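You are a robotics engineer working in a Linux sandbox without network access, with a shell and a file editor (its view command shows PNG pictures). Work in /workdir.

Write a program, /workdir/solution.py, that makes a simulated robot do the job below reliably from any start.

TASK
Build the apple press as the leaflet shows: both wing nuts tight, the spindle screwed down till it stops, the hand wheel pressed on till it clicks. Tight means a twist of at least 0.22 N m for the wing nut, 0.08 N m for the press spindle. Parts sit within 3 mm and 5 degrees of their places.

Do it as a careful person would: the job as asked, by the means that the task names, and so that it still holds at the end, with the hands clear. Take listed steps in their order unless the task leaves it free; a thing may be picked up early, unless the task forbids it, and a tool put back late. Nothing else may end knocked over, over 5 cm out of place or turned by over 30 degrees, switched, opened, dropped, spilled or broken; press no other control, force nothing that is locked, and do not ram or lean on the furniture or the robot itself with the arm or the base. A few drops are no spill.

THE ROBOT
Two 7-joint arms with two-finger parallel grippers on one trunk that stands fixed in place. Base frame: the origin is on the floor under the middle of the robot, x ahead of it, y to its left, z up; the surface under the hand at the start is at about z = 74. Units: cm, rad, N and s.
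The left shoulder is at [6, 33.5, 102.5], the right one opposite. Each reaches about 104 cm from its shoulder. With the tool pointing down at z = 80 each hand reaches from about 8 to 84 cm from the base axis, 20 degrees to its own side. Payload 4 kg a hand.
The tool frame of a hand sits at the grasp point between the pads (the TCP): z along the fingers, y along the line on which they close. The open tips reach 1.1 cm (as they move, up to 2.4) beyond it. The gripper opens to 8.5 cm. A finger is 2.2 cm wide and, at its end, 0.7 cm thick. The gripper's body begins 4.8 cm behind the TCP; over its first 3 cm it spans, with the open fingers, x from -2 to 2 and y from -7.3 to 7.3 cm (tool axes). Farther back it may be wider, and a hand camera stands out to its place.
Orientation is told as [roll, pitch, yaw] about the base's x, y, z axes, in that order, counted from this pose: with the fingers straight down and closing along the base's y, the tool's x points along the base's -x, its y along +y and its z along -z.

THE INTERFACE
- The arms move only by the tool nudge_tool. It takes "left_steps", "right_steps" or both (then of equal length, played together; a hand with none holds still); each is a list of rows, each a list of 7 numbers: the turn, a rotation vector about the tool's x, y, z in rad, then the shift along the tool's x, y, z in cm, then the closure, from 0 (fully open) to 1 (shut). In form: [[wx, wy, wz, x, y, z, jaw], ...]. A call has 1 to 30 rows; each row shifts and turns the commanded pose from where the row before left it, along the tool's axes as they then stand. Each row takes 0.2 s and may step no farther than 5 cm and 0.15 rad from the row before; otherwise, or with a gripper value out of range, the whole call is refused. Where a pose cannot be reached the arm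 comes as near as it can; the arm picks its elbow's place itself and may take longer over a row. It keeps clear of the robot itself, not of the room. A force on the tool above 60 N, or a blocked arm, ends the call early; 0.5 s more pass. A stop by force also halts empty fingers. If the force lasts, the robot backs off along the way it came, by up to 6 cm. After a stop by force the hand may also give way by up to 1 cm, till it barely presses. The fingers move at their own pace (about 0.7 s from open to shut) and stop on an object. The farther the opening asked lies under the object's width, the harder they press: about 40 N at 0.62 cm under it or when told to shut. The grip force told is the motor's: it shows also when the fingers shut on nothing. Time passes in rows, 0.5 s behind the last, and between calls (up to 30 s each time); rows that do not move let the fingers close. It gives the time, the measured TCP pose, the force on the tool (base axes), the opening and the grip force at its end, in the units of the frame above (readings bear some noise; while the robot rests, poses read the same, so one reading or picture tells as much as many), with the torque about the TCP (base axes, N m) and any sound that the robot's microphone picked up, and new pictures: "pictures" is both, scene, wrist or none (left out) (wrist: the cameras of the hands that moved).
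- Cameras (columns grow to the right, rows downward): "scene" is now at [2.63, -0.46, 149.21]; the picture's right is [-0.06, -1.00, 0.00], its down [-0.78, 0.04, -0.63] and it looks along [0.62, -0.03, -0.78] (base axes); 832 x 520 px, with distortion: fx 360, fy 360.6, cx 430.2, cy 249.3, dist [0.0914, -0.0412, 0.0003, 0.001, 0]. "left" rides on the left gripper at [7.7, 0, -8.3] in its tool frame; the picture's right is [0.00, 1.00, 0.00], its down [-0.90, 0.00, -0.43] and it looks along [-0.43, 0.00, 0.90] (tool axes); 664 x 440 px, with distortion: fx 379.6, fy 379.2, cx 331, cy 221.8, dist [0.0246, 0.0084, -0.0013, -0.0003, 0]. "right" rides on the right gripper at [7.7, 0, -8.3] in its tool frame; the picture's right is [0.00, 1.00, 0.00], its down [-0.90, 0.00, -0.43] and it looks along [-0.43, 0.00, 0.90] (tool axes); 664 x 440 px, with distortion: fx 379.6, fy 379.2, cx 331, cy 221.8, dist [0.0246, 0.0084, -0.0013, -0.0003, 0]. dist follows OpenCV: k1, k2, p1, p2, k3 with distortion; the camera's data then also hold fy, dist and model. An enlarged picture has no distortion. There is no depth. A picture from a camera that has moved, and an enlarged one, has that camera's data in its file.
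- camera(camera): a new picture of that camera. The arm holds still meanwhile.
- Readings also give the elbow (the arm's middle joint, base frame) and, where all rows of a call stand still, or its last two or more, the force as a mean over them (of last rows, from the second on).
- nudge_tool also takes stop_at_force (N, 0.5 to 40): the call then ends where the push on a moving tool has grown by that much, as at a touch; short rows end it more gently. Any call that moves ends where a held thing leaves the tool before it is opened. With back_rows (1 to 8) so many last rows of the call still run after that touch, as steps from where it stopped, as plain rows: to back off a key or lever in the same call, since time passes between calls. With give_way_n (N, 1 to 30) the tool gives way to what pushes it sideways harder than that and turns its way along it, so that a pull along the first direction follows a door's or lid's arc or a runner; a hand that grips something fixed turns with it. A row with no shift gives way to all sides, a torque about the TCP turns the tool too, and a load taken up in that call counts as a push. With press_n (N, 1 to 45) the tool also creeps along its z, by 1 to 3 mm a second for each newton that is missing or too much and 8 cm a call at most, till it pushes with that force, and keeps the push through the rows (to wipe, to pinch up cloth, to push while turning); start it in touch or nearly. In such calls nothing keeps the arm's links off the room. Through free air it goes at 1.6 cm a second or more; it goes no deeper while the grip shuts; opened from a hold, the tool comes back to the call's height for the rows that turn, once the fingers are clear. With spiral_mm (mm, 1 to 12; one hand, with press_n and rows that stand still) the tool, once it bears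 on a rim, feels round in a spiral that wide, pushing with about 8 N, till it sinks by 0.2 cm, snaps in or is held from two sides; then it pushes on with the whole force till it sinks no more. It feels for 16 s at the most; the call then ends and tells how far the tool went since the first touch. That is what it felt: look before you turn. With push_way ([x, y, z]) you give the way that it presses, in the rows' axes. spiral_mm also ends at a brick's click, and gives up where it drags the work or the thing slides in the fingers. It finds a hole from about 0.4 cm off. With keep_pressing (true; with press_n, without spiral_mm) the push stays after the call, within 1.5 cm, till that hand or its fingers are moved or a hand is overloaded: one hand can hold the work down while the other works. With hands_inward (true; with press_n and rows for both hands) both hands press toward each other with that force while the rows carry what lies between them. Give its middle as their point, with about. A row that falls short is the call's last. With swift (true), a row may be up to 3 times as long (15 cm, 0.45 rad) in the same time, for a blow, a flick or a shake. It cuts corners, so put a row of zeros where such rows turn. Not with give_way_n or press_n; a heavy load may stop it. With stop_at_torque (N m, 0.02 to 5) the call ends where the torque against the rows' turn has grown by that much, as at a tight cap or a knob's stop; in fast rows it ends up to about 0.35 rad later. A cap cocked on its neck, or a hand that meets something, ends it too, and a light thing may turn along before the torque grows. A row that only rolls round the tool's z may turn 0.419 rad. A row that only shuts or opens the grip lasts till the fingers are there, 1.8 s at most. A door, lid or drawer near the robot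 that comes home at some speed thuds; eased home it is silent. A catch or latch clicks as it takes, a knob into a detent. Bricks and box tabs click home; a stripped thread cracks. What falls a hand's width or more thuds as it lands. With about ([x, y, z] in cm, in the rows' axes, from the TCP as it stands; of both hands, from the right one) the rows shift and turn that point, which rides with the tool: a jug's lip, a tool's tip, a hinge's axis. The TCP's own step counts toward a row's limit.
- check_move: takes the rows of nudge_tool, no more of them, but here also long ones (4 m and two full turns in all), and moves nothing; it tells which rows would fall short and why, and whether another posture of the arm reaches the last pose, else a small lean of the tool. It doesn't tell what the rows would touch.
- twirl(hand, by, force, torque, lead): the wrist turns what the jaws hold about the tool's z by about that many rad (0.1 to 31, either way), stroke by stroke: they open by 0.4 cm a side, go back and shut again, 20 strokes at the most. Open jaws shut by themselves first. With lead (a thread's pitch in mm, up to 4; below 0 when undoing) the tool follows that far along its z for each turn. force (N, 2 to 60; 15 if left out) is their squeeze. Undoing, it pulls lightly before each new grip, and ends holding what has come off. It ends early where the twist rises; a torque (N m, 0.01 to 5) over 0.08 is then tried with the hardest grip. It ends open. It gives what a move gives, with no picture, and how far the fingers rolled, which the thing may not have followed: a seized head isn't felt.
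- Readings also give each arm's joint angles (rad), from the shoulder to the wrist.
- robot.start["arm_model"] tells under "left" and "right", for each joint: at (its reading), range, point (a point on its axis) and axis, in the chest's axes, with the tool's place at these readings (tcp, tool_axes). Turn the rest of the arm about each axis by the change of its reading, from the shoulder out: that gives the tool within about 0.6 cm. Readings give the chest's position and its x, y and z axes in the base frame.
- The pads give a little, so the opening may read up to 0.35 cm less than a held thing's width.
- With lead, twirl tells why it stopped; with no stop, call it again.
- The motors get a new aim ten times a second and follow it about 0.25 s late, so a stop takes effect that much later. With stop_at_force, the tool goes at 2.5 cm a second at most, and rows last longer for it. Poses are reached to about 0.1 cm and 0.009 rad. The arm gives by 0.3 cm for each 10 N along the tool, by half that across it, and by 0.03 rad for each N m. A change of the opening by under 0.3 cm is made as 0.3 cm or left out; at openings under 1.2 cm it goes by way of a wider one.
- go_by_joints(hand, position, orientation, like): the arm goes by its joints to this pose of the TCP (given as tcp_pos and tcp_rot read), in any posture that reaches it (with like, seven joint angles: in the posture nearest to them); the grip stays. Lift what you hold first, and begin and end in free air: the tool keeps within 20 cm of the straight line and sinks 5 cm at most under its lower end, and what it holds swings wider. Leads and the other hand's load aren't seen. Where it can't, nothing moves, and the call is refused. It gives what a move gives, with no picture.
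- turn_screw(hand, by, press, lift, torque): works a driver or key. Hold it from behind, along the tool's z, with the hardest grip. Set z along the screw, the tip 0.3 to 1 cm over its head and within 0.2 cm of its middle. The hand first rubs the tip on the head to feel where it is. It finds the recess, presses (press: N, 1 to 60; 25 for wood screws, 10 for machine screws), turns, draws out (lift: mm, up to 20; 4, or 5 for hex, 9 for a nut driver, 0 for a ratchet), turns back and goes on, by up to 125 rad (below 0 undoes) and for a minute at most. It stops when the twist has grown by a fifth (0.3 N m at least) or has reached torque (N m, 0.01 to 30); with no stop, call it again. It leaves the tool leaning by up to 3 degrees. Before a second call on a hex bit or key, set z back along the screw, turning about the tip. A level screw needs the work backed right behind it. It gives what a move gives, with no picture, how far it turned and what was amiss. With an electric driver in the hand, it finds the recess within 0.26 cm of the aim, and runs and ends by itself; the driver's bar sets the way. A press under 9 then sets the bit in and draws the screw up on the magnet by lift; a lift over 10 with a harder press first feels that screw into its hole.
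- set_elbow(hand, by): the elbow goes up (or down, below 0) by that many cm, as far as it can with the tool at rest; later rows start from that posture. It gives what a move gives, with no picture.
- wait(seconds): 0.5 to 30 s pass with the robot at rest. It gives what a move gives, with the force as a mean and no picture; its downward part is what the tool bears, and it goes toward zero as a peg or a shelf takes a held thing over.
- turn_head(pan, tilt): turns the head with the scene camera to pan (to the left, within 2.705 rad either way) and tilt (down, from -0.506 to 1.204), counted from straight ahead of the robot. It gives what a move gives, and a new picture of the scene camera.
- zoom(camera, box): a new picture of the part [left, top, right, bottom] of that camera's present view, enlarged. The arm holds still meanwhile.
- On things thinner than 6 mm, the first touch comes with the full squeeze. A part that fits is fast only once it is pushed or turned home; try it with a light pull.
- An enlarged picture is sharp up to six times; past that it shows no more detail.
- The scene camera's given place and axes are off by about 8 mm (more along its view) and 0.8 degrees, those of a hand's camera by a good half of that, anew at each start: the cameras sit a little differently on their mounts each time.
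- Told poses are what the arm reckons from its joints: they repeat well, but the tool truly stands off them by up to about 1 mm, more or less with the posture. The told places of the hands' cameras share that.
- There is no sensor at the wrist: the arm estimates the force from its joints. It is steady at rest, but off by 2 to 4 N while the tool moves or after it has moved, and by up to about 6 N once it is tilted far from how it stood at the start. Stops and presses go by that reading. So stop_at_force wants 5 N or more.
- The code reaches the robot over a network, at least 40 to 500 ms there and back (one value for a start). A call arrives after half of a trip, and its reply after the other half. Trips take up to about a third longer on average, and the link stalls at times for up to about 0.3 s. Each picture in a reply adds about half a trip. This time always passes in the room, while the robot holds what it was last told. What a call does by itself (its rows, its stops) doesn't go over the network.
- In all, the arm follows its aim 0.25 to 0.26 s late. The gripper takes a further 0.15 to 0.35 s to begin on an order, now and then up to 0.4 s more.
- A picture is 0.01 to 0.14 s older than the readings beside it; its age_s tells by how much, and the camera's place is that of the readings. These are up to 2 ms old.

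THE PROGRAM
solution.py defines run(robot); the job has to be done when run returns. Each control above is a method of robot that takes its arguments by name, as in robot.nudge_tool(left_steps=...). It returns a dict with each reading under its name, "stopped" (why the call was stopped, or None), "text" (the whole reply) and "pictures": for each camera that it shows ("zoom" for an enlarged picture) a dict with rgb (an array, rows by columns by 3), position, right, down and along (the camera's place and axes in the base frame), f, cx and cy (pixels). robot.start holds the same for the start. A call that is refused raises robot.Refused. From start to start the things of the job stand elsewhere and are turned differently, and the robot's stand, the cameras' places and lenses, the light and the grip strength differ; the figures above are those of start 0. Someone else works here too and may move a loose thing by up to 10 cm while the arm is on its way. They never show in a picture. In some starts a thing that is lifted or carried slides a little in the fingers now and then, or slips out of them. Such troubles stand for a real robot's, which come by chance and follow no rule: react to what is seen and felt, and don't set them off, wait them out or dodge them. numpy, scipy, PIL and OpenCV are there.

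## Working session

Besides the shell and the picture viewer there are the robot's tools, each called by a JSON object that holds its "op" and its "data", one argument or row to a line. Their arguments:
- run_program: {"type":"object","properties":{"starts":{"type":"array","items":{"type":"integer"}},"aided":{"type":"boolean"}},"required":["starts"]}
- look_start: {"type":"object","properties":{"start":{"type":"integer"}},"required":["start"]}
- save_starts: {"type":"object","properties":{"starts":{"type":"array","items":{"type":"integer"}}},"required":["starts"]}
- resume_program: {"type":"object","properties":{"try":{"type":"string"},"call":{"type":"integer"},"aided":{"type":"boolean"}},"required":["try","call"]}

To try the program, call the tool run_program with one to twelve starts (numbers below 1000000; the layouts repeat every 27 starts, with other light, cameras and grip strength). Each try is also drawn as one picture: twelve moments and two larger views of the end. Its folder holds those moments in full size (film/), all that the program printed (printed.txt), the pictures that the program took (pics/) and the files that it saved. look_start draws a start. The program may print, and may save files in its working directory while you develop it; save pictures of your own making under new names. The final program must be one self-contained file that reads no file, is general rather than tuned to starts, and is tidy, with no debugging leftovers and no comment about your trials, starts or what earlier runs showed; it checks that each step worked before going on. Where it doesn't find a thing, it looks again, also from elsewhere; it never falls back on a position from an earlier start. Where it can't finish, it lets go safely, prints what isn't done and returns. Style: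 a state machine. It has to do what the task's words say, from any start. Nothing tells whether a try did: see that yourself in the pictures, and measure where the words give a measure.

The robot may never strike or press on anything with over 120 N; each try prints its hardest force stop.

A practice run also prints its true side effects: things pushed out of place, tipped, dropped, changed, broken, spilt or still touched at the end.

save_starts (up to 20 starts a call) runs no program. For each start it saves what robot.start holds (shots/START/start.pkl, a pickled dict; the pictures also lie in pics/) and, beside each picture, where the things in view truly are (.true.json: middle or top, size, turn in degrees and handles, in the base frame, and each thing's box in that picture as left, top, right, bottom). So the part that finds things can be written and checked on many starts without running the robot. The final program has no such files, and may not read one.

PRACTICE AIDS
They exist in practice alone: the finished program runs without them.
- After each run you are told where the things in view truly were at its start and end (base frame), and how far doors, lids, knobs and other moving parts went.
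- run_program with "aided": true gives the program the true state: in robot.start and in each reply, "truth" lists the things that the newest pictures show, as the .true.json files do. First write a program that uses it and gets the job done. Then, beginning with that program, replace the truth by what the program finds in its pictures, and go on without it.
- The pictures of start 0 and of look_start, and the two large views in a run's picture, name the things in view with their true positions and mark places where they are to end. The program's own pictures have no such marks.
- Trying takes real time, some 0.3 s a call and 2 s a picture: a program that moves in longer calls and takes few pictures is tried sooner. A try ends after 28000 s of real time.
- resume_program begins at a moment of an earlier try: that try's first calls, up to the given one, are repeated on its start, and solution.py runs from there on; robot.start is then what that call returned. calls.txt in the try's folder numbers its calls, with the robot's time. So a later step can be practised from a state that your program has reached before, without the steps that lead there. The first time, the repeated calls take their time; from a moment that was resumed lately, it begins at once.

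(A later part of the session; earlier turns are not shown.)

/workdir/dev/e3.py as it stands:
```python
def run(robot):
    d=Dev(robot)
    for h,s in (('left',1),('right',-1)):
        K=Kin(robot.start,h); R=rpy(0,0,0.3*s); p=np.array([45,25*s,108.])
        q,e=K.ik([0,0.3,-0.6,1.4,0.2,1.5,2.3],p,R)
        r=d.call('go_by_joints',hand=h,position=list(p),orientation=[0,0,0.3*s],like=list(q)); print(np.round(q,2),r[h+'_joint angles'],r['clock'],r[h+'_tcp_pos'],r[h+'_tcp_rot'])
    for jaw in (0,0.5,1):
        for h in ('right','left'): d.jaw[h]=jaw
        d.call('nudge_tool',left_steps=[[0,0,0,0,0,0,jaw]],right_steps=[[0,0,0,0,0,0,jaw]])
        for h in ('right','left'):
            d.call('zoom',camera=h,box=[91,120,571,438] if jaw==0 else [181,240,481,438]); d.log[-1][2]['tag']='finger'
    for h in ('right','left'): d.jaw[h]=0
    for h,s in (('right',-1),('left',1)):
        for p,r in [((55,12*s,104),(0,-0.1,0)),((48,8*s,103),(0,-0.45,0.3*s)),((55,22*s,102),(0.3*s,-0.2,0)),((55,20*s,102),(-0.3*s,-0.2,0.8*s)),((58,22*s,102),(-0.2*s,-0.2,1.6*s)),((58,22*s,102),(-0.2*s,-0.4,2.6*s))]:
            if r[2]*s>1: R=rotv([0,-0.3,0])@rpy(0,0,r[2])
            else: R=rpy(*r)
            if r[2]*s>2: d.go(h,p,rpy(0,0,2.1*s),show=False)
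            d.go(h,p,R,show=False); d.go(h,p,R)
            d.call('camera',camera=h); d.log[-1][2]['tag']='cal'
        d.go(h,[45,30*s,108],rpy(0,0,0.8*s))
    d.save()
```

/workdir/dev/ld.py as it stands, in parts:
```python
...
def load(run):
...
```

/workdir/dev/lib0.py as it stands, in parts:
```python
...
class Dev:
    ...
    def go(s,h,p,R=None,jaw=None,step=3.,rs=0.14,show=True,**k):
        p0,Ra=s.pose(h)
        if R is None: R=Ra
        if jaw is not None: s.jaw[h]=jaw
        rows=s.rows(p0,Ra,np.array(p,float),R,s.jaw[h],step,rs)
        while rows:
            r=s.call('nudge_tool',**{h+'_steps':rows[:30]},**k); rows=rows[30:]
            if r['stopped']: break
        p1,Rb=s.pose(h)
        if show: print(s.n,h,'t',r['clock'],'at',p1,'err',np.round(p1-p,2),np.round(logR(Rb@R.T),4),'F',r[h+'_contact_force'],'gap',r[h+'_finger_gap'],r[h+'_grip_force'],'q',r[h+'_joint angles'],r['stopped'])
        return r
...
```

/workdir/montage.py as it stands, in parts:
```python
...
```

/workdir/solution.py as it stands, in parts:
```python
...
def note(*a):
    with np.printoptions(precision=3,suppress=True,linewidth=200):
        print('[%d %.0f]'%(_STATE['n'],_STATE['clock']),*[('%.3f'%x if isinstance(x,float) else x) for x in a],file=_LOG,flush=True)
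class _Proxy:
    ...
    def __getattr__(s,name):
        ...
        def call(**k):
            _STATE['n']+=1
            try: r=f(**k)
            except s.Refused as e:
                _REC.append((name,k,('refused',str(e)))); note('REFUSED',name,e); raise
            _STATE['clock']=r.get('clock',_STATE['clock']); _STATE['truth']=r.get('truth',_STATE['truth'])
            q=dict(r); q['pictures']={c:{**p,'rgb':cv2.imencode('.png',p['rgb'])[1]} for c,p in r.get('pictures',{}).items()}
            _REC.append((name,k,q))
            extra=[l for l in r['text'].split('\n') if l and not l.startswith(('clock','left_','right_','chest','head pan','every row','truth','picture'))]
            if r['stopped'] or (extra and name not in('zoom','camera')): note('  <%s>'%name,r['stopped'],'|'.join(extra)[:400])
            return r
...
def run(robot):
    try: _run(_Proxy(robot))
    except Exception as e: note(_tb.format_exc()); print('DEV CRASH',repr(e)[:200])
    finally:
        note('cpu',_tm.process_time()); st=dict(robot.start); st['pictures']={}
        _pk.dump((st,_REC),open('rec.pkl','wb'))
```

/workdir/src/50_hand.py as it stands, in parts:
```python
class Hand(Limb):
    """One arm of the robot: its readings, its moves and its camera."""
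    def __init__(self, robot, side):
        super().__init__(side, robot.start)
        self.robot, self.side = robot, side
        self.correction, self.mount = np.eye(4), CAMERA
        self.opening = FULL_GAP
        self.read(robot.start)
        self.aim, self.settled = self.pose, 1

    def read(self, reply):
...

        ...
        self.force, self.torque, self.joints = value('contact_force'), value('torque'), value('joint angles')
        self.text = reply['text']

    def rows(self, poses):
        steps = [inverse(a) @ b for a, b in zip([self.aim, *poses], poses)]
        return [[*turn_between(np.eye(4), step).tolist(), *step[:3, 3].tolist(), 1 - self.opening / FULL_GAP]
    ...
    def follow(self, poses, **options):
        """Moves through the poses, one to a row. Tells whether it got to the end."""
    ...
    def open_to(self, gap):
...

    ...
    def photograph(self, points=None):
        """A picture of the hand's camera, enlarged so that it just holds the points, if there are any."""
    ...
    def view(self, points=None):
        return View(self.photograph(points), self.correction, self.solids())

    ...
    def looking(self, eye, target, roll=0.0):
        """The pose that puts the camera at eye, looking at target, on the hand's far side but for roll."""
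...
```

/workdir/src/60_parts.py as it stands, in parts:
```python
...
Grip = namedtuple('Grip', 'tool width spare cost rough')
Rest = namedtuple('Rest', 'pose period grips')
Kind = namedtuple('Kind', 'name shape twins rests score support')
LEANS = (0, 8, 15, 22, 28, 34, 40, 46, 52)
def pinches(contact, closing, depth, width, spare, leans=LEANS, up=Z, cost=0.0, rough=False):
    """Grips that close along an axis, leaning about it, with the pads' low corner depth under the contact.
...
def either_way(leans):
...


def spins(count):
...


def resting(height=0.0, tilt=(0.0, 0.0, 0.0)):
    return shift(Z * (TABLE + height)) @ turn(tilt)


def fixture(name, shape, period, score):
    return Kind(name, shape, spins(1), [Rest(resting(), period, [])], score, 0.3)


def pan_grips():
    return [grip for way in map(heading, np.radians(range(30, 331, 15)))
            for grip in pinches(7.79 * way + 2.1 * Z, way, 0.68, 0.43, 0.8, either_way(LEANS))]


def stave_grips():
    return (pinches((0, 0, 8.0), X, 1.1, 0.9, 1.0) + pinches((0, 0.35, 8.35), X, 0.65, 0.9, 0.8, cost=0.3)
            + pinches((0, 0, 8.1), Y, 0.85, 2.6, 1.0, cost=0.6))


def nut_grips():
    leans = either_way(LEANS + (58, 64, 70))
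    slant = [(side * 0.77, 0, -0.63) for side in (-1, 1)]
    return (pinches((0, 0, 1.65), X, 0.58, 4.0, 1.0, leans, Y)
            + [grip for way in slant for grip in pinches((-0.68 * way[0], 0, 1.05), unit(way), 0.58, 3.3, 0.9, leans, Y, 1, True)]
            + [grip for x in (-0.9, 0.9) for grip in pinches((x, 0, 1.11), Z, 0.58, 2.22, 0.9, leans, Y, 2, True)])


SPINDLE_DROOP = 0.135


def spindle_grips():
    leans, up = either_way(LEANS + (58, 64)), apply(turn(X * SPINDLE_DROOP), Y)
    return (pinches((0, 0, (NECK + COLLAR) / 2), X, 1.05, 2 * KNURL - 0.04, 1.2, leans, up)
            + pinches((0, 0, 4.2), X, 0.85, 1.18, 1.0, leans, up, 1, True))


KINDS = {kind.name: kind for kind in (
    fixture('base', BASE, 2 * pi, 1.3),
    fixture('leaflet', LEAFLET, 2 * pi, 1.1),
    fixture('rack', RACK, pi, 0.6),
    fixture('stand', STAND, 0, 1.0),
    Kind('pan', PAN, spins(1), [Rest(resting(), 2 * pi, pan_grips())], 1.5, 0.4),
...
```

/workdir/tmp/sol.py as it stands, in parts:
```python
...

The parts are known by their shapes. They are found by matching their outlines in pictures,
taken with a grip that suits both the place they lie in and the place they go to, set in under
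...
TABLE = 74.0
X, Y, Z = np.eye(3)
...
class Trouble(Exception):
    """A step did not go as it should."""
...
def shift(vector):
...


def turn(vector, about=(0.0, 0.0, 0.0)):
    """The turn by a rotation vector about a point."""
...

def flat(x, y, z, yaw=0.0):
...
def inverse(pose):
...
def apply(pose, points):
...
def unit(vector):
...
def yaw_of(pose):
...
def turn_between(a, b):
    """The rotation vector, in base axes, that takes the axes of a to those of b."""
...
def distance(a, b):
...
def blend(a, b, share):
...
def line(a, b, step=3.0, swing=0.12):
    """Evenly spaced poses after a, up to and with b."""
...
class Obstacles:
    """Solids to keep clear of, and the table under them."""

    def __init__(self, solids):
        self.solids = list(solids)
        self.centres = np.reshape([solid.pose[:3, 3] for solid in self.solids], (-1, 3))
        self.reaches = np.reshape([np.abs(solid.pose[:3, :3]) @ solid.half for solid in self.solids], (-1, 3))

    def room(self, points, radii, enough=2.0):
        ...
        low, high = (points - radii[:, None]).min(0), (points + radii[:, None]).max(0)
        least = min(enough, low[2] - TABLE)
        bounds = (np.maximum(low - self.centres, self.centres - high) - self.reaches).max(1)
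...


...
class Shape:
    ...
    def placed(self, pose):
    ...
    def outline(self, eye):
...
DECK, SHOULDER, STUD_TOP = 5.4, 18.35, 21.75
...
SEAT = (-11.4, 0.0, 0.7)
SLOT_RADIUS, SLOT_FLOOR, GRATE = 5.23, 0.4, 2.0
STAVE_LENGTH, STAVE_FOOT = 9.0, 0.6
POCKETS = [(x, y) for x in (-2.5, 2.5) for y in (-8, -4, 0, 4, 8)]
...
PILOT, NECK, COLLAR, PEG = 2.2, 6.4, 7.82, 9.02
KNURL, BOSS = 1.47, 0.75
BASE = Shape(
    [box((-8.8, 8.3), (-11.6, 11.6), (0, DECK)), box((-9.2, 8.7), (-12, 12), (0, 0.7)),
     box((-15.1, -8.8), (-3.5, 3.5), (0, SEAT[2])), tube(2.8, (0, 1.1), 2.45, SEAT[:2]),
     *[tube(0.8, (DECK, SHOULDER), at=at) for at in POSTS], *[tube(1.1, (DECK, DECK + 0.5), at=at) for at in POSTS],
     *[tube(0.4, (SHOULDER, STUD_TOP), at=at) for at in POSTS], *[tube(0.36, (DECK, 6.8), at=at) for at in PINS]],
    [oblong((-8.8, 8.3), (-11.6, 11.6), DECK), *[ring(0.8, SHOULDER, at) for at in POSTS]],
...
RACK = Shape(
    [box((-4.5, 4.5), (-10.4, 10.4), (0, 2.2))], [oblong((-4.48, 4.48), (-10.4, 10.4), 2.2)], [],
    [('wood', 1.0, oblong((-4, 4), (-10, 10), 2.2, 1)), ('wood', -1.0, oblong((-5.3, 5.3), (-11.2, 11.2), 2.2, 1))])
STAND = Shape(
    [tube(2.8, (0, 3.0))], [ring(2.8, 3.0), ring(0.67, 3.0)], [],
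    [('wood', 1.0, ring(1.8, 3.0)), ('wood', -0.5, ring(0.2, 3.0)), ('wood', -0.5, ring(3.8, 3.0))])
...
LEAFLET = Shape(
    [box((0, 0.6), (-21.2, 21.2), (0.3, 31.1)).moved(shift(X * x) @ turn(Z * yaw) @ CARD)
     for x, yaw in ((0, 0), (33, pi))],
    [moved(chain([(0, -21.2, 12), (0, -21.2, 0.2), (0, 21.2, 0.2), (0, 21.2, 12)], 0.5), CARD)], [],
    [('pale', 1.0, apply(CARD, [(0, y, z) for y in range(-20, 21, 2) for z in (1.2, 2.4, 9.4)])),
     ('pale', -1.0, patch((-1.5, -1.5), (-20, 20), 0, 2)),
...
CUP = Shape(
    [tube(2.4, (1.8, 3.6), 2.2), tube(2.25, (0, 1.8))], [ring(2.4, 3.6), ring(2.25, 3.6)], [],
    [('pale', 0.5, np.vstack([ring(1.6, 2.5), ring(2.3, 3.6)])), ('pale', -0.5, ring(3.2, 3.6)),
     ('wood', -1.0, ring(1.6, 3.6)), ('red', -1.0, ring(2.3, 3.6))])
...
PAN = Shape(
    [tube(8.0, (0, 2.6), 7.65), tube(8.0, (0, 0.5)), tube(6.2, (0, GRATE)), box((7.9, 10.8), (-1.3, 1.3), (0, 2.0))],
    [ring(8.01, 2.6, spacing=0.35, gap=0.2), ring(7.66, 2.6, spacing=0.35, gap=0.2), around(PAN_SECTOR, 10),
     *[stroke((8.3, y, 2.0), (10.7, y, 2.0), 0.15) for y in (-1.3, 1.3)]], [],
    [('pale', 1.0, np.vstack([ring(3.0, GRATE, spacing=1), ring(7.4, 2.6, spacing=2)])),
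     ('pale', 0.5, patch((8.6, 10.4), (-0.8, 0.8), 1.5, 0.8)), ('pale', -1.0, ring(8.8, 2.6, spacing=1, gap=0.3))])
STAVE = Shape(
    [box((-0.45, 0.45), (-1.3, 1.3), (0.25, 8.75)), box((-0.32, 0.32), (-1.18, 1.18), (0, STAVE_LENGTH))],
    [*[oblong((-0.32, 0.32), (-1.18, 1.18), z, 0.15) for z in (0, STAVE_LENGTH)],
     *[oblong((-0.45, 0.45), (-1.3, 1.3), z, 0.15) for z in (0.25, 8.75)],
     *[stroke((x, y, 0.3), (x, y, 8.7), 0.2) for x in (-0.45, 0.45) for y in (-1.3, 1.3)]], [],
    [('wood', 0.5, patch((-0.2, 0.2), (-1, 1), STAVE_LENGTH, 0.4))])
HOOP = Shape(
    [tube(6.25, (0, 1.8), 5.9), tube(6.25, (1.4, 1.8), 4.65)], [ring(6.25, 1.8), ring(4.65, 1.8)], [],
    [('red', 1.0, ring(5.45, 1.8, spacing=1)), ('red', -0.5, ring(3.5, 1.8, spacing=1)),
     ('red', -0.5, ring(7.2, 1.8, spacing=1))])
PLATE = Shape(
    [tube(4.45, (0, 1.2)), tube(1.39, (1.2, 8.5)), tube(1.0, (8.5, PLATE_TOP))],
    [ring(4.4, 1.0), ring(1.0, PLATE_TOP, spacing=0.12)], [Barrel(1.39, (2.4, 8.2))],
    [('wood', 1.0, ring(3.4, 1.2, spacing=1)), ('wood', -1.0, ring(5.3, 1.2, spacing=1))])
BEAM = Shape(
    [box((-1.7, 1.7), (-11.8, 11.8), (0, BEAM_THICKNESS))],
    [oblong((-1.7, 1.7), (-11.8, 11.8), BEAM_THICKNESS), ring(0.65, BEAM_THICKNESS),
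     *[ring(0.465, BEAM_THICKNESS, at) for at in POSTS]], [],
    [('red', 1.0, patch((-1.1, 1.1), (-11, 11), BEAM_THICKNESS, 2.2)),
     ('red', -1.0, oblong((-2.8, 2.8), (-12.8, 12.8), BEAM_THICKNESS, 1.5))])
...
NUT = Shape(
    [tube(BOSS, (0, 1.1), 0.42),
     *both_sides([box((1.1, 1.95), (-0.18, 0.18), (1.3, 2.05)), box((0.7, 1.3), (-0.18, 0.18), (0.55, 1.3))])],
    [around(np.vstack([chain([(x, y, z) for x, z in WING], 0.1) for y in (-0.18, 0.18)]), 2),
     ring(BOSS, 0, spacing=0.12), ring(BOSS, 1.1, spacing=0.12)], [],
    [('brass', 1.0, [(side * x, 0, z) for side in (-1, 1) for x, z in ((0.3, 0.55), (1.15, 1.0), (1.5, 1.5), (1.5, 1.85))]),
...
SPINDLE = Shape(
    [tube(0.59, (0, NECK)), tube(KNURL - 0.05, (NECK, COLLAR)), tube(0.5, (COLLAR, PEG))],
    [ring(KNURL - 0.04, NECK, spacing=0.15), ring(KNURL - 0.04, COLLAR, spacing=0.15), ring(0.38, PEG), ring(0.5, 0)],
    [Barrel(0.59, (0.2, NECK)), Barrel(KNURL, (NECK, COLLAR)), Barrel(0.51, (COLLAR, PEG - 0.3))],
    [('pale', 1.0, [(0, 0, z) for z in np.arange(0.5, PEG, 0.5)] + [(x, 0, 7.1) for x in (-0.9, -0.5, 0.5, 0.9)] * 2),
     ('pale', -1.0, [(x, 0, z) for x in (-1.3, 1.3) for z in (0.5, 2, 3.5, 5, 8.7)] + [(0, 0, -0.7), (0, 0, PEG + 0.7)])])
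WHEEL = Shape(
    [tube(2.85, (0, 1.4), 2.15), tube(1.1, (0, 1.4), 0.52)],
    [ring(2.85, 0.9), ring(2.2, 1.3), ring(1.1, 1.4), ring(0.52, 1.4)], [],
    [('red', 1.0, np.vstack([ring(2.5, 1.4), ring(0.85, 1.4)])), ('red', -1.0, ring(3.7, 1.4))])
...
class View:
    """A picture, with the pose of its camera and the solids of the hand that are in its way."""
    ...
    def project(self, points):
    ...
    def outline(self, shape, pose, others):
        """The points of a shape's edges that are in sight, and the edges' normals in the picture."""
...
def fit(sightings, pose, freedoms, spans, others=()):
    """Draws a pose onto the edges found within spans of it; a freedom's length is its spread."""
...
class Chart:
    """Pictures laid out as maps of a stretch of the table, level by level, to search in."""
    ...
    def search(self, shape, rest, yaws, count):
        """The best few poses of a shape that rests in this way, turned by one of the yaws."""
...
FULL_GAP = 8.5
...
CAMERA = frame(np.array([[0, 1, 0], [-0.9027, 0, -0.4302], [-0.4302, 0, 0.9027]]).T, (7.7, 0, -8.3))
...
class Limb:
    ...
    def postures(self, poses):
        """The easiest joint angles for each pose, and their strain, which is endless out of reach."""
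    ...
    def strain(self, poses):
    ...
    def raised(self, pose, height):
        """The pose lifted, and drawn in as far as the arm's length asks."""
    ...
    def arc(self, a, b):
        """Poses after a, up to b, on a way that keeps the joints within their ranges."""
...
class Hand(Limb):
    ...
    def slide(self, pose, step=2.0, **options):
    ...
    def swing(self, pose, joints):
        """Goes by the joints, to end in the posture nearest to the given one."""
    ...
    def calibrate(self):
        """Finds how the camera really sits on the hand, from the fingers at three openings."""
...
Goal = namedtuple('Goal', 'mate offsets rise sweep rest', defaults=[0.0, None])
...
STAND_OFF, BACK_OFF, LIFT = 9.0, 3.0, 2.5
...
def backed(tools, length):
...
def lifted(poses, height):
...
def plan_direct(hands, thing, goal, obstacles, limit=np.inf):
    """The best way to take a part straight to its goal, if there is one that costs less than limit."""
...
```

View /workdir/runs/004_start0/pics/054_zoom.png

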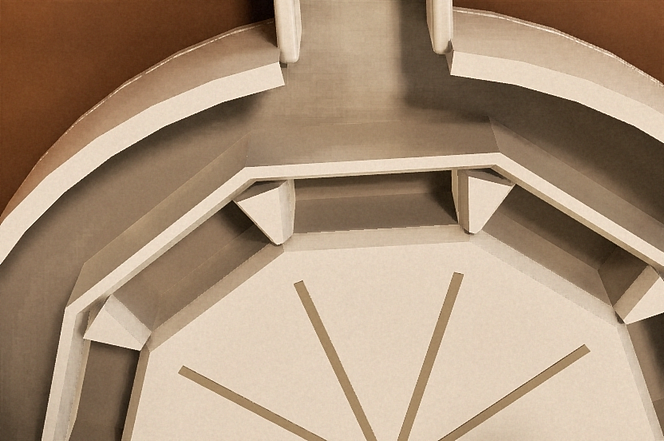

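```bash
cd /workdir; python3 - <<'E'
p='/workdir/src/60_parts.py'; s=open(p).read()
a=s.index("def resting("); 
s=s[:a].replace("Rest = namedtuple('Rest', 'pose period grips')","Rest = namedtuple('Rest', 'pose yaws grips')")
s+='''def resting(height=0.0, tilt=(0.0, 0.0, 0.0)):
    return shift(Z * (TABLE + height)) @ turn(tilt)


def fan(count, period=2 * pi):
    return np.arange(count) * period / count


def pan_grips():
    return [grip for way in map(heading, np.radians(range(30, 331, 15)))
            for grip in pinches(7.79 * way + 2.1 * Z, way, 0.68, 0.43, 0.8, either_way(LEANS))]


def stave_grips():
    leans = (0, 4, 8, 12, 15, 18, 22, 28, 34, 40, 46, 52, 58)
    return (pinches((0, 0, 8.0), X, 1.1, 0.9, 1.0, leans) + pinches((0, 0.35, 8.35), X, 0.65, 0.9, 0.7, leans, cost=0.4)
            + pinches((0, 0, 8.0), Y, 1.0, 2.6, 1.0, cost=0.4))


def nut_grips():
    leans = either_way(LEANS + (58, 64, 70))
    slant = [(side * 0.77, 0, -0.63) for side in (-1, 1)]
    return (pinches((0, 0, 1.65), X, 0.58, 4.0, 1.0, leans, Y)
            + [grip for way in slant for grip in pinches((-0.68 * way[0], 0, 1.05), unit(way), 0.58, 3.3, 0.9, leans, Y, 1, True)]
            + [grip for x in (-0.9, 0.9) for grip in pinches((x, 0, 1.11), Z, 0.58, 2.22, 0.9, leans, Y, 2, True)])


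SPINDLE_DROOP = 0.135


def spindle_grips():
    leans, up = either_way(LEANS + (58, 64)), apply(turn(X * SPINDLE_DROOP), Y)
    return (pinches((0, 0, (NECK + COLLAR) / 2), X, 1.05, 2 * KNURL - 0.04, 1.2, leans, up)
            + pinches((0, 0, 4.2), X, 0.85, 1.18, 1.0, leans, up, 1, True))


def standing(grips=(), yaws=(0.0,), height=0.0):
    return Rest(resting(height), yaws, grips)


KINDS = {kind.name: kind for kind in (
    Kind('base', BASE, spins(1), [standing(yaws=np.arange(-0.32, 0.33, 0.04))], 1.3, 0.3),
    Kind('leaflet', LEAFLET, spins(1), [standing(yaws=np.arange(-0.51, 0.52, 0.03))], 1.1, 0.3),
    Kind('rack', RACK, spins(2), [standing(yaws=fan(52, pi))], 0.6, 0.3),
    Kind('pan', PAN, spins(1), [standing(pan_grips(), fan(60))], 1.5, 0.4),
    Kind('hoop', HOOP, spins(24), [standing(pinches((5.385, 0, 1.3), X, 1.05, 1.73, 1.4, either_way(LEANS)))], 1.0, 0.4),
    Kind('plate', PLATE, spins(24), [standing(pinches((0, 0, 7.5), X, 1.1, 2.78, 1.4))], 0.9, 0.4),
    Kind('stand', STAND, spins(1), [standing()], 1.0, 0.3),
    Kind('beam', BEAM, spins(2), [standing(pinches((0, 0, 1.1), X, 0.85, 3.4, 1.4), fan(62, pi))], 0.7, 0.4),
    Kind('wheel', WHEEL, spins(24), [standing(pinches((0, 0, 0.8), X, 0.62, 5.7, 1.2))], 0.85, 0.4),
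    Kind('spindle', SPINDLE, spins(1),
         [Rest(resting(0.57, X * (pi / 2 - SPINDLE_DROOP)), fan(62), spindle_grips())], 1.0, 0.3),
    Kind('cup', CUP, spins(24), [standing(pinches((0, 0, 2.9), X, 1.2, 4.8, 1.4))], 0.5, 0.4),
    Kind('nut', NUT, spins(1), [Rest(resting(BOSS, X * pi / 2), fan(32), nut_grips())], 0.5, 0.35),
    Kind('stave', STAVE, spins(2), [standing(stave_grips(), fan(16, pi), STAVE_FOOT)], 0.6, 0.35))}


class Thing:
    """A thing on the table: where it is, how it rests, and whether it is built in."""

    def __init__(self, kind, pose, rest=None):
        self.kind, self.shape, self.name = kind, kind.shape, kind.name
        self.pose, self.rest = pose, rest or kind.rests[0]
        self.built = False

    def solids(self):
        return self.shape.placed(self.pose)

    def skin(self):
        return apply(self.pose, self.shape.skin)
'''
open(p,'w').write(s)

p='/workdir/src/50_hand.py'; s=open(p).read()
s=s.replace("""        self.correction, self.mount = np.eye(4), CAMERA
        self.opening = FULL_GAP
""","""        self.correction, self.mount, self.ground = np.eye(4), CAMERA, None
        self.opening = FULL_GAP
        self.load, self.in_hand = None, np.eye(4)
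""")
s=s.replace("""        self.text = reply['text']
""","""        self.text = reply['text']
        if self.load:
            self.load.pose = self.pose @ self.in_hand
""")
s=s.replace("return View(self.photograph(points), self.correction, self.solids())","return View(self.photograph(points), self.correction, self.solids(), self.ground)")
open(p,'w').write(s)
E
cat > src/75_bench.py <<'E'


# ------------------------------------------------------------------------------ the bench

CRUISE = TABLE + 11.0
SURVEY_HEIGHT = TABLE + 42.0
SURVEY_SPOTS = ((52, 48), (78, 48), (78, 13), (52, 13))
FINE = (0.3, 0.2, 0.12, 0.08, 0.05, 0.04)


def spreads(shifts, turns, axes=np.eye(4)):
    """Freedoms along and about the given axes; those with no spread are left out."""
    directions = axes[:3, :3].T
    freedoms = np.r_[np.c_[directions, 0 * directions], np.c_[0 * directions, directions]] * np.c_[[*shifts, *turns]]
    return freedoms[np.r_[shifts, turns] > 0]


def grown(points, margin):
    return np.vstack([points + margin * way for way in (X, -X, Y, -Y)])


class Bench:
    """What stands on the table, and the ways of the hands among it."""

    def __init__(self, robot):
        self.hands = [Hand(robot, side) for side in ('left', 'right')]
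        self.things = []

    def named(self, name):
        return [thing for thing in self.things if thing.name == name]

    def solids(self, but=None):
        return [solid for thing in self.things if thing is not but for solid in thing.solids()]

    def obstacles(self, but=None):
        return Obstacles(self.solids(but))

    # moving

    def clearance(self, hand, poses, ends, obstacles):
        """The least share that the poses have of the room they should have, which shrinks near the ends."""
        least, gap = 1.0, max(hand.gap, hand.opening)
        if hand.strain(poses).max() == np.inf:
            return -1.0
        for pose in poses:
            wanted = min(1.5, 0.1 + 0.2 * min(distance(pose, end) for end in ends))
            room = hand.room(pose, gap, obstacles, wanted)
            if hand.load:
                room = obstacles.room(apply(pose @ hand.in_hand, hand.load.shape.skin), 0.0, room)
            least = min(least, room / wanted)
            if least < 0:
                break
        return least

    def exits(self, hand, pose, ends, obstacles):
        """Ways from a pose up to where the hand can travel: their clearances and their corners."""
        low = pose[2, 3] - 3.0
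        if hand.load:
            low = min(low, apply(pose @ hand.in_hand, hand.load.shape.skin)[:, 2].min())
        found = []
        for back, extra in itertools.product((0, 7), (0, 5, 10, 16)):
            corners = [pose, backed(pose, back)] if back else [pose]
            rise = max(0.0, CRUISE - low + back * pose[2, 2]) + extra
            corners += [hand.raised(corners[-1], rise)] if rise else []
            poses = [step for a, b in zip(corners, corners[1:]) for step in line(a, b, 1.0)]
            clear = self.clearance(hand, poses, ends, obstacles) if poses else 1.0
            if clear > 0:
                found.append((clear, len(poses), corners))
        return found

    def route(self, hand, target):
        """Stretches of poses that lead clear of everything to the target, or None."""
        obstacles, ends = self.obstacles(hand.load), (hand.aim, target)
        if distance(*ends) < 12 and self.clearance(hand, line(*ends, 1.0), ends, obstacles) >= 1:
            return [line(*ends, 2.0)]
        pairs = itertools.product(*[self.exits(hand, end, ends, obstacles) for end in ends])
        best, stretches = 0.0, None
        for (clear_up, _, up), (clear_down, _, down) in sorted(pairs, key=lambda pair: pair[0][1] + pair[1][1]):
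            if min(clear_up, clear_down) <= best:
                continue
            across = hand.arc(up[-1], down[-1])
            halves = [blend(a, b, 0.5) for a, b in zip([up[-1], *across], across)]
            clear = min(clear_up, clear_down, self.clearance(hand, across + halves, ends, obstacles))
            if clear > best:
                best, stretches = clear, [*[line(a, b, 2.0) for a, b in zip(up, up[1:])], across,
                                          *[line(a, b, 2.0) for a, b in zip(down[::-1], down[-2::-1])]]
            if best >= 1:
                break
        return stretches

    def go(self, hand, target):
        stretches = self.route(hand, target)
        if stretches is None:
            raise Trouble(f'the {hand.side} hand has no free way')
        for poses in stretches:
            if not hand.follow(poses):
                raise Trouble(f'the {hand.side} hand was stopped on its way')

    def park(self, hand):
        if distance(hand.aim, hand.parking()) > 3:
            self.go(hand, hand.parking())

    # looking

    def survey(self):
        """Pictures of the whole table, from above."""
        views = []
        for hand in self.hands:
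            hand.open_to(FULL_GAP)
            own = []
            for x, y in SURVEY_SPOTS:
                self.go(hand, hand.looking((x, hand.sign * y, SURVEY_HEIGHT), (x, hand.sign * y, TABLE)))
                own.append(hand.view())
            self.park(hand)
            hand.ground = np.median([view.ground for view in own], 0) if hand.ground is None else hand.ground
            views += own
        return views

    def find(self, chart, kind, but=None):
        """The thing of a kind that the chart shows best, away from the things that are known."""
        obstacles = self.obstacles(but)
        found = [(score, pose, rest) for rest in kind.rests for score, pose in chart.search(kind.shape, rest.pose, rest.yaws, 5)]
        for score, pose, rest in sorted(found, key=lambda entry: -entry[0]):
            if score < kind.score:
                break
            match = fit([(view, kind.shape) for view in chart.views], pose, spreads((0.3, 0.3, 0), (0, 0, 0.1)), (0.4, 0.25, 0.15))
            thing = Thing(kind, match.pose, rest)
            if obstacles.room(thing.skin(), 0.0) > -0.4:
                return thing
        return None

    def match(self, views, thing, freedoms, spans=FINE):
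        return fit([(view, thing.shape) for view in views], thing.pose, freedoms, spans, self.solids(thing))

    def free_places(self, thing, rest, corners):
        """Poses on the table, between the corners, where a part would lie well clear of the others."""
        hull, obstacles = cv2.convexHull(np.float32(corners)), self.obstacles(thing)
        spots = [(x, y) for x in np.arange(44.0, 80, 4) for y in np.arange(-48.0, 49, 4)
                 if cv2.pointPolygonTest(hull, (x, y), True) > 2]
        poses = [flat(*spot, 0, yaw) @ rest.pose for spot in spots for yaw in fan(12)]
        return np.reshape([pose for pose in poses if obstacles.room(apply(pose, thing.shape.skin) + Z * 3, (0.0), 2) >= 2
                           and obstacles.room(apply(pose, thing.shape.skin), 0.0) > -0.3], (-1, 4, 4))
E
cat >> src/50_hand.py <<'E'

    def parking(self):
        return self.looking((46, self.sign * 52, TABLE + 48), (46, self.sign * 52, TABLE), self.sign * 0.3)
E
```

```text
(no output)
```

```bash
cd /workdir; python3 - <<'E'
p='/workdir/src/10_geometry.py'; s=open(p).read()
s=s.replace('''    def __init__(self, solids):
        self.solids = list(solids)
        self.centres''','''    def __init__(self, solids, floor=TABLE):
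        self.solids, self.floor = list(solids), floor
        self.centres''').replace("least = min(enough, low[2] - TABLE)","least = min(enough, low[2] - self.floor)")
open(p,'w').write(s)
p='/workdir/src/75_bench.py'; s=open(p).read()
a=s.index("    def free_places")
s=s[:a]+'''    def free_places(self, thing, rest):
        """Poses within the known part of the table where a part would lie well clear of the others."""
        obstacles = Obstacles(self.solids(thing), floor=0.0)
        spots = [(x, y) for x in np.arange(44.0, 80, 4) for y in np.arange(-48.0, 49, 4)
                 if cv2.pointPolygonTest(self.hull, (x, y), True) > 2]
        poses = [flat(*spot, 0, yaw) @ rest.pose for spot in spots for yaw in fan(12)]
        return np.reshape([pose for pose in poses if obstacles.room(apply(pose, thing.shape.skin), 0.0) >= 2], (-1, 4, 4))
'''
s=s.replace("        self.things = []\n","        self.things, self.hull = [], None\n")
open(p,'w').write(s)
E
cat > src/85_job.py <<'E'


# -------------------------------------------------------------------------------- the job

Step = namedtuple('Step', 'part mate offset spins rise sweep', defaults=[0.0])


def slot(number):
    return turn(Z * number * pi / 5) @ shift((SLOT_RADIUS, 0, SLOT_FLOOR))


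STEPS = (Step('cup', 'base', shift(SEAT), 24, 1.2),
         Step('pan', 'base', flat(0, 0, DECK, pi), 1, 2.2),
         *[Step('stave', 'pan', slot(number), 2, 2.3) for number in (5, 4, 6, 3, 7, 2, 8, 1, 9, 0)],
         Step('hoop', 'pan', shift(Z * 8.0), 24, 2.1),
         Step('plate', 'pan', shift(Z * GRATE), 24, 8.5),
         Step('beam', 'base', shift(Z * SHOULDER), 2, 4.1))
TOUCH = 8.0


class Job:
    """The state machine: each state is a method that returns the next state."""

    def __init__(self, robot):
        self.bench = Bench(robot)
        self.done, self.plan = {}, None
        self.state = self.prepare

    def run(self):
        while self.state:
            self.state = self.state()

    def prepare(self):
        for hand in self.bench.hands:
            if hand.pose[2, 3] < TABLE + 36:
                hand.slide(lifted(hand.aim, TABLE + 36 - hand.pose[2, 3]), 3.0)
        for hand in self.bench.hands:
            if not hand.swing(hand.parking(), hand.postures(hand.parking())[0][0]):
                raise Trouble('no parking')
            if not hand.calibrate():
                raise Trouble('no calibration')
        return self.survey

    def survey(self):
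        bench = self.bench
        chart = Chart(bench.survey(), (40, -72), (104, 72), 0.25)
        for name, kind in KINDS.items():
            count = {'nut': 2, 'stave': 0}.get(name, 1)
            for _ in range(count):
                thing = bench.find(chart, kind)
                bench.things += [thing] if thing else []
        bench.hull = cv2.convexHull(np.float32([thing.pose[:2, 3] for thing in bench.things]))
        rack = bench.named('rack')[0]
        bench.things += [Thing(KINDS['stave'], rack.pose @ flat(x, y, STAVE_FOOT)) for x, y in POCKETS]
        return self.choose

    def goal(self, step):
        return Goal(self.bench.named(step.mate)[0], step.offset @ spins(step.spins), step.rise, step.sweep)

    def choose(self):
        bench = self.bench
        self.number = next((k for k in range(len(STEPS)) if k not in self.done), None)
        if self.number is None:
            return None
        step = STEPS[self.number]
        goal, self.plan = self.goal(step), None
        loose = [thing for thing in bench.named(step.part) if not thing.built]
        for thing in loose:
            self.plan = plan_direct(bench.hands, thing, goal, bench.obstacles(thing),
                                    self.plan.cost if self.plan else np.inf) or self.plan
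        if not self.plan:
            raise Trouble('no plan')
        return self.approach

    def approach(self):
        bench, (_, thing, hand, grip, _, _) = self.bench, self.plan
        for other in bench.hands:
            if other is not hand:
                bench.park(other)
        hand.opening = min(FULL_GAP, grip.width + grip.spare + 1.0)
        bench.go(hand, backed(thing.pose @ grip.tool, STAND_OFF))
        view = hand.view(grown(thing.skin(), 1.0))
        if thing.name == 'stave':
            match = bench.match([view], thing, spreads((0.1, 0.1, 0.03), (0.04, 0.04, 0.04)))
        else:
            match = bench.match([view], thing, spreads((0.3, 0.3, 0.03), (0, 0, 0.1)))
        if match.support < thing.kind.support:
            raise Trouble('not there')
        thing.pose = match.pose
        return self.grasp

    def grasp(self):
        _, thing, hand, grip, _, _ = self.plan
        tool = thing.pose @ grip.tool
        hand.opening = grip.width + grip.spare
        hand.follow(line(hand.aim, backed(tool, BACK_OFF), 1.0))
        if not hand.follow(line(hand.aim, tool, 0.3), stop_at_force=TOUCH):
            raise Trouble('stopped')
        hand.open_to(grip.width - 0.7)
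        if abs(hand.gap - grip.width + 0.1) > 0.4:
            raise Trouble('missed')
        hand.load, hand.in_hand = thing, inverse(grip.tool)
        hand.follow(line(hand.aim, lifted(hand.aim, LIFT), 0.4))
        return self.carry

    def seat(self):
        """Where the hand has to be for its load to be at the goal."""
        return self.plan.goal.mate.pose @ self.plan.offset @ inverse(self.plan.hand.in_hand)

    def carry(self):
        self.bench.go(self.plan.hand, lifted(self.seat(), self.plan.goal.rise))
        return self.align

    def align(self):
        bench, (_, thing, hand, grip, goal, _) = self.bench, self.plan
        view = hand.view(grown(thing.skin(), 1.5))
        match = bench.match([view], thing, spreads((0.1, 0.03, 0.1), (0.005, 0.03, 0.005), hand.pose))
        bench.match([view], goal.mate, spreads((0.1, 0.1, 0), (0, 0, 0)))
        if match.support > 0.3:
            hand.in_hand = inverse(hand.pose) @ match.pose
        hand.slide(lifted(self.seat(), goal.rise), 0.3)
        return self.insert

    def insert(self):
        hand = self.plan.hand
        hand.follow(line(hand.aim, lifted(self.seat(), -0.6), 0.15), stop_at_force=TOUCH)
        return self.release

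    def release(self):
        _, thing, hand, grip, _, _ = self.plan
        hand.open_to(grip.width + grip.spare)
        hand.load = None
        hand.follow(line(hand.aim, backed(hand.aim, BACK_OFF), 0.6))
        return self.inspect

    def inspect(self):
        bench, (_, thing, hand, grip, goal, offset) = self.bench, self.plan
        hand.opening = min(FULL_GAP, grip.width + grip.spare + 1.0)
        bench.go(hand, backed(hand.aim, STAND_OFF - BACK_OFF))
        match = bench.match([hand.view(grown(thing.skin(), 1.5))], thing, spreads((0.1, 0.1, 0.1), (0.02, 0.02, 0.02)))
        thing.pose = goal.mate.pose @ offset
        thing.built, self.done[self.number] = True, thing
        return self.choose


def run(robot):
    Job(robot).run()
E
cat > dev/hook.py <<'E'
# ---- dev hook (not part of the final program)
import pickle as _pk, traceback as _tb, time as _tm, os as _os, base64 as _b64, zlib as _zl, types as _ty
_LOG=open('log.txt','w'); _REC=[]; _STATE={'clock':0,'n':0,'truth':None,'stop':None}; _os.makedirs('dbg',exist_ok=True)
_G=globals()
def note(*a):
    with np.printoptions(precision=3,suppress=True,linewidth=200):
        print('[%d %.0f]'%(_STATE['n'],_STATE['clock']),*[('%.3f'%x if isinstance(x,float) else x) for x in a],file=_LOG,flush=True)
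class _Proxy:
    def __init__(s,r): s._r=r; s.start=r.start; s.Refused=r.Refused
    def __getattr__(s,name):
        f=getattr(s._r,name)
        def call(**k):
            _STATE['n']+=1
            try: r=f(**k)
            except s.Refused as e:
                _REC.append((name,k,('refused',str(e)))); note('REFUSED',name,e); raise
            _STATE['clock']=r.get('clock',_STATE['clock']); _STATE['truth']=r.get('truth',_STATE['truth'])
            q=dict(r); q['pictures']={c:{**p,'rgb':None} for c,p in r.get('pictures',{}).items()}
            _REC.append((name,k,q))
            extra=[l for l in r['text'].split('\n') if l and not l.startswith(('clock','left_','right_','chest','head pan','every row','truth','picture')) and 'joints allow' not in l]
            if r['stopped'] or (extra and name not in('zoom','camera')):
                h='left' if 'left_steps' in k or k.get('hand')=='left' else 'right'
                note('  <%s>'%name,r['stopped'],'|'.join(extra)[:300],'F',np.array(r.get(h+'_contact_force',0)),'T',np.array(r.get(h+'_torque',0)))
            return r
        return call
def _named():
    d={}
    for k,kind in KINDS.items():
        d[id(kind)]=('kind',k); d[id(kind.shape)]=('shape',k)
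        for i,r in enumerate(kind.rests): d[id(r)]=('rest',k,i)
    for i,s in enumerate(STEPS): d[id(s)]=('step',i)
    return d
def _freeze(o,memo,named):
    if id(o) in named: return ('@named',named[id(o)])
    if isinstance(o,_Proxy): return ('@robot',)
    if isinstance(o,_ty.MethodType): return ('@method',_freeze(o.__self__,memo,named),o.__name__)
    if isinstance(o,tuple) and hasattr(o,'_fields'): return ('@nt',type(o).__name__,{k:_freeze(v,memo,named) for k,v in o._asdict().items()})
    if type(o) in (list,tuple,set): return ('@'+type(o).__name__,[_freeze(v,memo,named) for v in o])
    if isinstance(o,dict): return ('@dict',type(o).__name__,[(_freeze(k,memo,named),_freeze(v,memo,named)) for k,v in o.items()])
    if _G.get(type(o).__name__) is type(o) and hasattr(o,'__dict__'):
        if type(o).__name__ in('View','Chart'): return None
        if id(o) not in memo: memo[id(o)]=None; memo[id(o)]=(type(o).__name__,{k:_freeze(v,memo,named) for k,v in o.__dict__.items()})
        return ('@obj',id(o))
    return o
def _thaw(f,memo,live,robot):
    if not isinstance(f,tuple): return f
    t=lambda x:_thaw(x,memo,live,robot); k=f[0]
    if k=='@named':
        n=f[1]; return STEPS[n[1]] if n[0]=='step' else KINDS[n[1]] if n[0]=='kind' else KINDS[n[1]].shape if n[0]=='shape' else KINDS[n[1]].rests[n[2]]
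    if k=='@robot': return robot
    if k=='@method': return getattr(t(f[1]),f[2])
    if k=='@nt':
        c=_G[f[1]]; return c(**{a:t(b) for a,b in f[2].items() if a in c._fields})
    if k in('@list','@tuple','@set'): return {'@list':list,'@tuple':tuple,'@set':set}[k](t(v) for v in f[1])
    if k=='@dict': return (dict if f[1]=='dict' else _G[f[1]])({t(a):t(b) for a,b in f[2]})
    if f[1] not in live:
        c,d=memo[f[1]]; live[f[1]]=o=object.__new__(_G[c]); o.__dict__.update({a:t(b) for a,b in d.items()})
    return live[f[1]]
_vinit=View.__init__
def _view_init(s,picture,*a,**k): _vinit(s,picture,*a,**k); s.rgb=picture['rgb']; s.n=_STATE['n']
View.__init__=_view_init
def _delta(a,b): return 'd',(b[:3,3]-a[:3,3]),'deg',np.degrees(turn_between(a,b)).round(1)
_match=Bench.match
def _dev_match(s,views,thing,*a,**k):
    m=_match(s,views,thing,*a,**k); note('   match',thing.name,'sup %.2f n %d'%(m.support,m.count),*_delta(thing.pose,m.pose))
    for v in views:
        if not hasattr(v,'dbg'): v.dbg=v.rgb.copy()
        for u in v.project(v.outline(thing.shape,m.pose,s.solids(thing))[0]): cv2.circle(v.dbg,(int(u[0]*16),int(u[1]*16)),12,(0,255,255) if not thing.built and thing.name!='base' else (0,255,0),-1,cv2.LINE_AA,4)
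        cv2.imwrite('dbg/%04d.jpg'%v.n,v.dbg[...,::-1])
    return m
Bench.match=_dev_match
_find=Bench.find
def _dev_find(s,chart,kind,*a,**k):
    t=_find(s,chart,kind,*a,**k); note('   find',kind.name,t and (t.pose[:3,3],round(np.degrees(yaw_of(t.pose))),kind.rests.index(t.rest) if 0 else '')); return t
Bench.find=_dev_find
def _lean(T): return round(np.degrees(acos(min(1,-T[2,2]))))
def _wrap_state(name):
    f=getattr(Job,name)
    def g(s):
        memo={}; top=_freeze(s,memo,_named()); _pk.dump((top,memo,_STATE['n'],name),open('dbg/%04d_%s.snap'%(_STATE['n'],name),'wb'))
        p=getattr(s,'plan',None); t=_tm.process_time()
        if name=='approach': note('== PLAN',getattr(s,'number',None),p.thing.name,p.thing.pose[:3,3],p.hand.side,'w %.1f cost %.1f'%(p.grip.width,p.cost),'lean',_lean(p.thing.pose@p.grip.tool),_lean(p.goal.mate.pose@p.offset@p.grip.tool),'STAGE' if p.goal.rest else '')
        if _STATE['stop'] and _STATE['stop'](s,name): note('dev stop'); return None
        try: r=f(s)
        except Trouble as e: note('!! TROUBLE in',name,':',e); raise
        extra=()
        if p and name=='grasp': extra=('gap',p.hand.gap,'sq',p.hand.squeeze,'F',p.hand.force)
        if p and name in('insert','fasten'): extra=_delta(p.goal.mate.pose@p.offset,p.thing.pose)
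        if extra or _tm.process_time()-t>8: note('  ',name,*extra,'cpu %.0f'%(_tm.process_time()-t))
        return r
    g.__name__=name; setattr(Job,name,g)
for _n in ('prepare','survey','choose','approach','grasp','carry','align','insert','fasten','release','inspect','search','recover','check','finish'):
    if hasattr(Job,_n): _wrap_state(_n)
if '_STOP' in _G: _STATE['stop']=_STOP
_run=run
def run(robot):
    try:
        P=_Proxy(robot)
        if '_SNAP' in _G:
            top,memo,n,name=_pk.loads(_zl.decompress(_b64.b64decode(_SNAP))); _STATE['n']=n
            job=_thaw(top,memo,{},P); job.state=getattr(job,name)
            _G.get('_resume',lambda j:j.run())(job)
        else: _run(P)
    except Exception as e: note(_tb.format_exc()); print('DEV CRASH',repr(e)[:200])
    finally:
        note('cpu',_tm.process_time()); st=dict(robot.start); st['pictures']={}
        _pk.dump((st,_REC),open('rec.pkl','wb'))
E
cat > build.py <<'E'
"""python3 build.py [dev files...] [X.snap] [--lib|--final] -> solution.py (dev hook unless --final); tmp/sol.py for import"""
import sys,glob,base64,zlib
args=[a for a in sys.argv[1:] if not a.startswith('--')]
src=''.join(open(f).read() for f in sorted(glob.glob('/workdir/src/*.py')))
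open('/workdir/tmp/sol.py','w').write(src)
def piece(f): return '_SNAP=%r\n'%base64.b64encode(zlib.compress(open(f,'rb').read())) if f.endswith('.snap') else open(f).read()
if '--lib' not in sys.argv:
    out=src if '--final' in sys.argv else src+''.join('\n\n'+piece(f) for f in args)+'\n\n'+open('/workdir/dev/hook.py').read()
    open('/workdir/solution.py','w').write(out)
E
echo "_STOP=lambda job,name: name=='approach' and job.number>=4" > tmp/stop.py
python3 build.py tmp/stop.py; cd tmp; python3 -c "import sol; print('ok')"
```

```text
ok
```

{"op": "run_program", "data": {
  "starts": [10],
  "aided": true
}}

```text
start 10: the program ran to its end; ended at 125 s after 58 calls; force stops 0; side effects: none; picture: runs/011_start10/film.png
truly, at the start (base frame, cm): steel juice cup middle [70.2, -33.4, 75.8], turned 42.0 degrees; juice pan middle [71.2, -8.5, 75.3], turned -88.0 degrees; basket stave middle [57.5, 49.8, 79.1], turned -89.0 degrees; basket stave middle [57.6, 45.8, 79.1], turned -89.0 degrees; basket stave middle [57.7, 41.8, 79.1], turned -89.0 degrees; basket stave middle [57.7, 37.8, 79.1], turned -89.0 degrees; basket stave middle [57.8, 33.8, 79.1], turned -89.0 degrees; basket stave middle [62.5, 49.9, 79.1], turned -89.0 degrees; basket stave middle [62.6, 45.9, 79.1], turned -89.0 degrees; basket stave middle [62.7, 41.9, 79.1], turned -89.0 degrees; basket stave middle [62.7, 37.9, 79.1], turned -89.0 degrees; basket stave middle [62.8, 33.9, 79.1], turned -89.0 degrees; basket hoop middle [76.7, 43.0, 74.9], turned -92.0 degrees; pressing plate middle [77.5, 59.0, 78.3], turned -39.0 degrees; cross beam middle [48.2, -21.4, 75.0], turned -95.0 degrees; wing nut middle [81.5, 5.6, 74.7], turned 26.0 degrees
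truly, at the end (base frame, cm): steel juice cup middle [56.1, 15.0, 77.3], turned 103.0 degrees; juice pan middle [71.2, -8.5, 75.3], turned -88.0 degrees; basket stave middle [57.6, 45.8, 79.1], turned -89.0 degrees; basket stave middle [57.7, 41.8, 79.1], turned -89.0 degrees; basket stave middle [57.7, 37.8, 79.1], turned -89.0 degrees; basket stave middle [57.8, 33.8, 79.1], turned -89.0 degrees; basket stave middle [62.6, 45.9, 79.1], turned -89.0 degrees; basket stave middle [62.7, 41.9, 79.1], turned -89.0 degrees; basket stave middle [62.7, 37.9, 79.1], turned -89.0 degrees; basket stave middle [62.8, 33.9, 79.1], turned -89.0 degrees; basket hoop middle [76.7, 43.0, 74.9], turned -92.0 degrees; cross beam middle [48.2, -21.4, 75.0], turned -95.0 degrees; wing nut middle [51.6, -0.8, 74.7], turned -153.0 degrees; press spindle middle [56.1, -13.9, 75.1], turned -169.0 degrees; hand wheel middle [90.3, -22.7, 74.7], turned -172.0 degrees; spindle stand middle [67.0, -24.5, 75.5], turned -90.0 degrees
DEV CRASH Trouble('not there')
```

```bash
cd /workdir; cat runs/011_start10/log.txt | cut -c1-250; python3 montage.py tmp/a.png 3 0.8 runs/011_start10/dbg/*.jpg
```

```text
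[36 65]    find base (array([67.751, 14.941, 74.   ]), 0, '')
[36 65]    find leaflet (array([90.448, 18.831, 74.   ]), -10, '')
[36 65]    find rack (array([60.52 , 41.732, 74.   ]), 1, '')
[36 65]    find pan (array([72.871, -8.473, 74.   ]), -178, '')
[36 65]    find hoop (array([76.998, 42.844, 74.   ]), 0, '')
[36 65]    find plate (array([77.724, 59.004, 74.   ]), 0, '')
[36 65]    find stand (array([ 67.254, -24.431,  74.   ]), 0, '')
[36 65]    find beam (array([ 48.428, -21.415,  74.   ]), 175, '')
[36 65]    find wheel (array([ 90.596, -22.676,  74.   ]), 0, '')
[36 65]    find spindle (array([ 55.431, -18.038,  74.57 ]), 167, '')
[36 65]    find cup (array([ 70.457, -33.408,  74.   ]), 0, '')
[36 65]    find nut (array([81.332,  6.674, 74.75 ]), 25, '')
[36 65]    find nut (array([81.332,  6.674, 74.75 ]), 25, '')
[36 65]    survey cpu 14
[36 65] == PLAN 0 cup [ 70.457 -33.408  74.   ] right w 4.8 cost 0.1 lean 8 8 
[39 83]    match cup sup 1.00 n 117 d [-0.245 -0.02   0.014] deg [ 0.  0. -0.]
[43 93]    grasp gap 4.650 sq 29.300 F [ 0.2  0.1 -0.4] cpu 0
[48 102]    match cup sup 0.84 n 113 d [0.09  0.005 0.027] deg [0.  0.3 0. ]
[48 102]    match base sup 0.97 n 38 d [-0.101  0.     0.   ] deg [0. 0. 0.]
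[50 106]   <nudge_tool> stopped in row 8 (right hand): the force on the tool changed by as much as was asked; the commanded pose now lies on the row's line, as far along as the tool got stopped in row 8 (right hand): the force on the tool changed by 
[50 106]    insert d [0.114 0.042 0.882] deg [ 0.2 -0.  -0.2] cpu 0
[54 111]    match cup sup 0.70 n 117 d [-0.177 -0.011 -0.002] deg [ 0.  -1.6 -0. ]
[54 111] == PLAN 1 pan [72.871 -8.473 74.   ] left w 0.4 cost 0.1 lean 22 22 
[58 124]    match pan sup 0.26 n 529 d [-0.055 -0.094  0.01 ] deg [ 0.   0.  -0.8]
[58 124] !! TROUBLE in approach : not there
[58 124] Traceback (most recent call last):
  File "solution.py", line 1476, in run
    else: _run(P)
          ~~~~^^^
  File "solution.py", line 1368, in run
    Job(robot).run()
    ~~~~~~~~~~~~~~^^
  File "solution.py", line 1252, in run
    self.state = self.state()
                 ~~~~~~~~~~^^
  File "solution.py", line 1457, in g
    try: r=f(s)
           ~^^^
  File "solution.py", line 1309, in approach
    raise Trouble('not there')
<run_path>.Trouble: not there

[58 124] cpu 19.315
```

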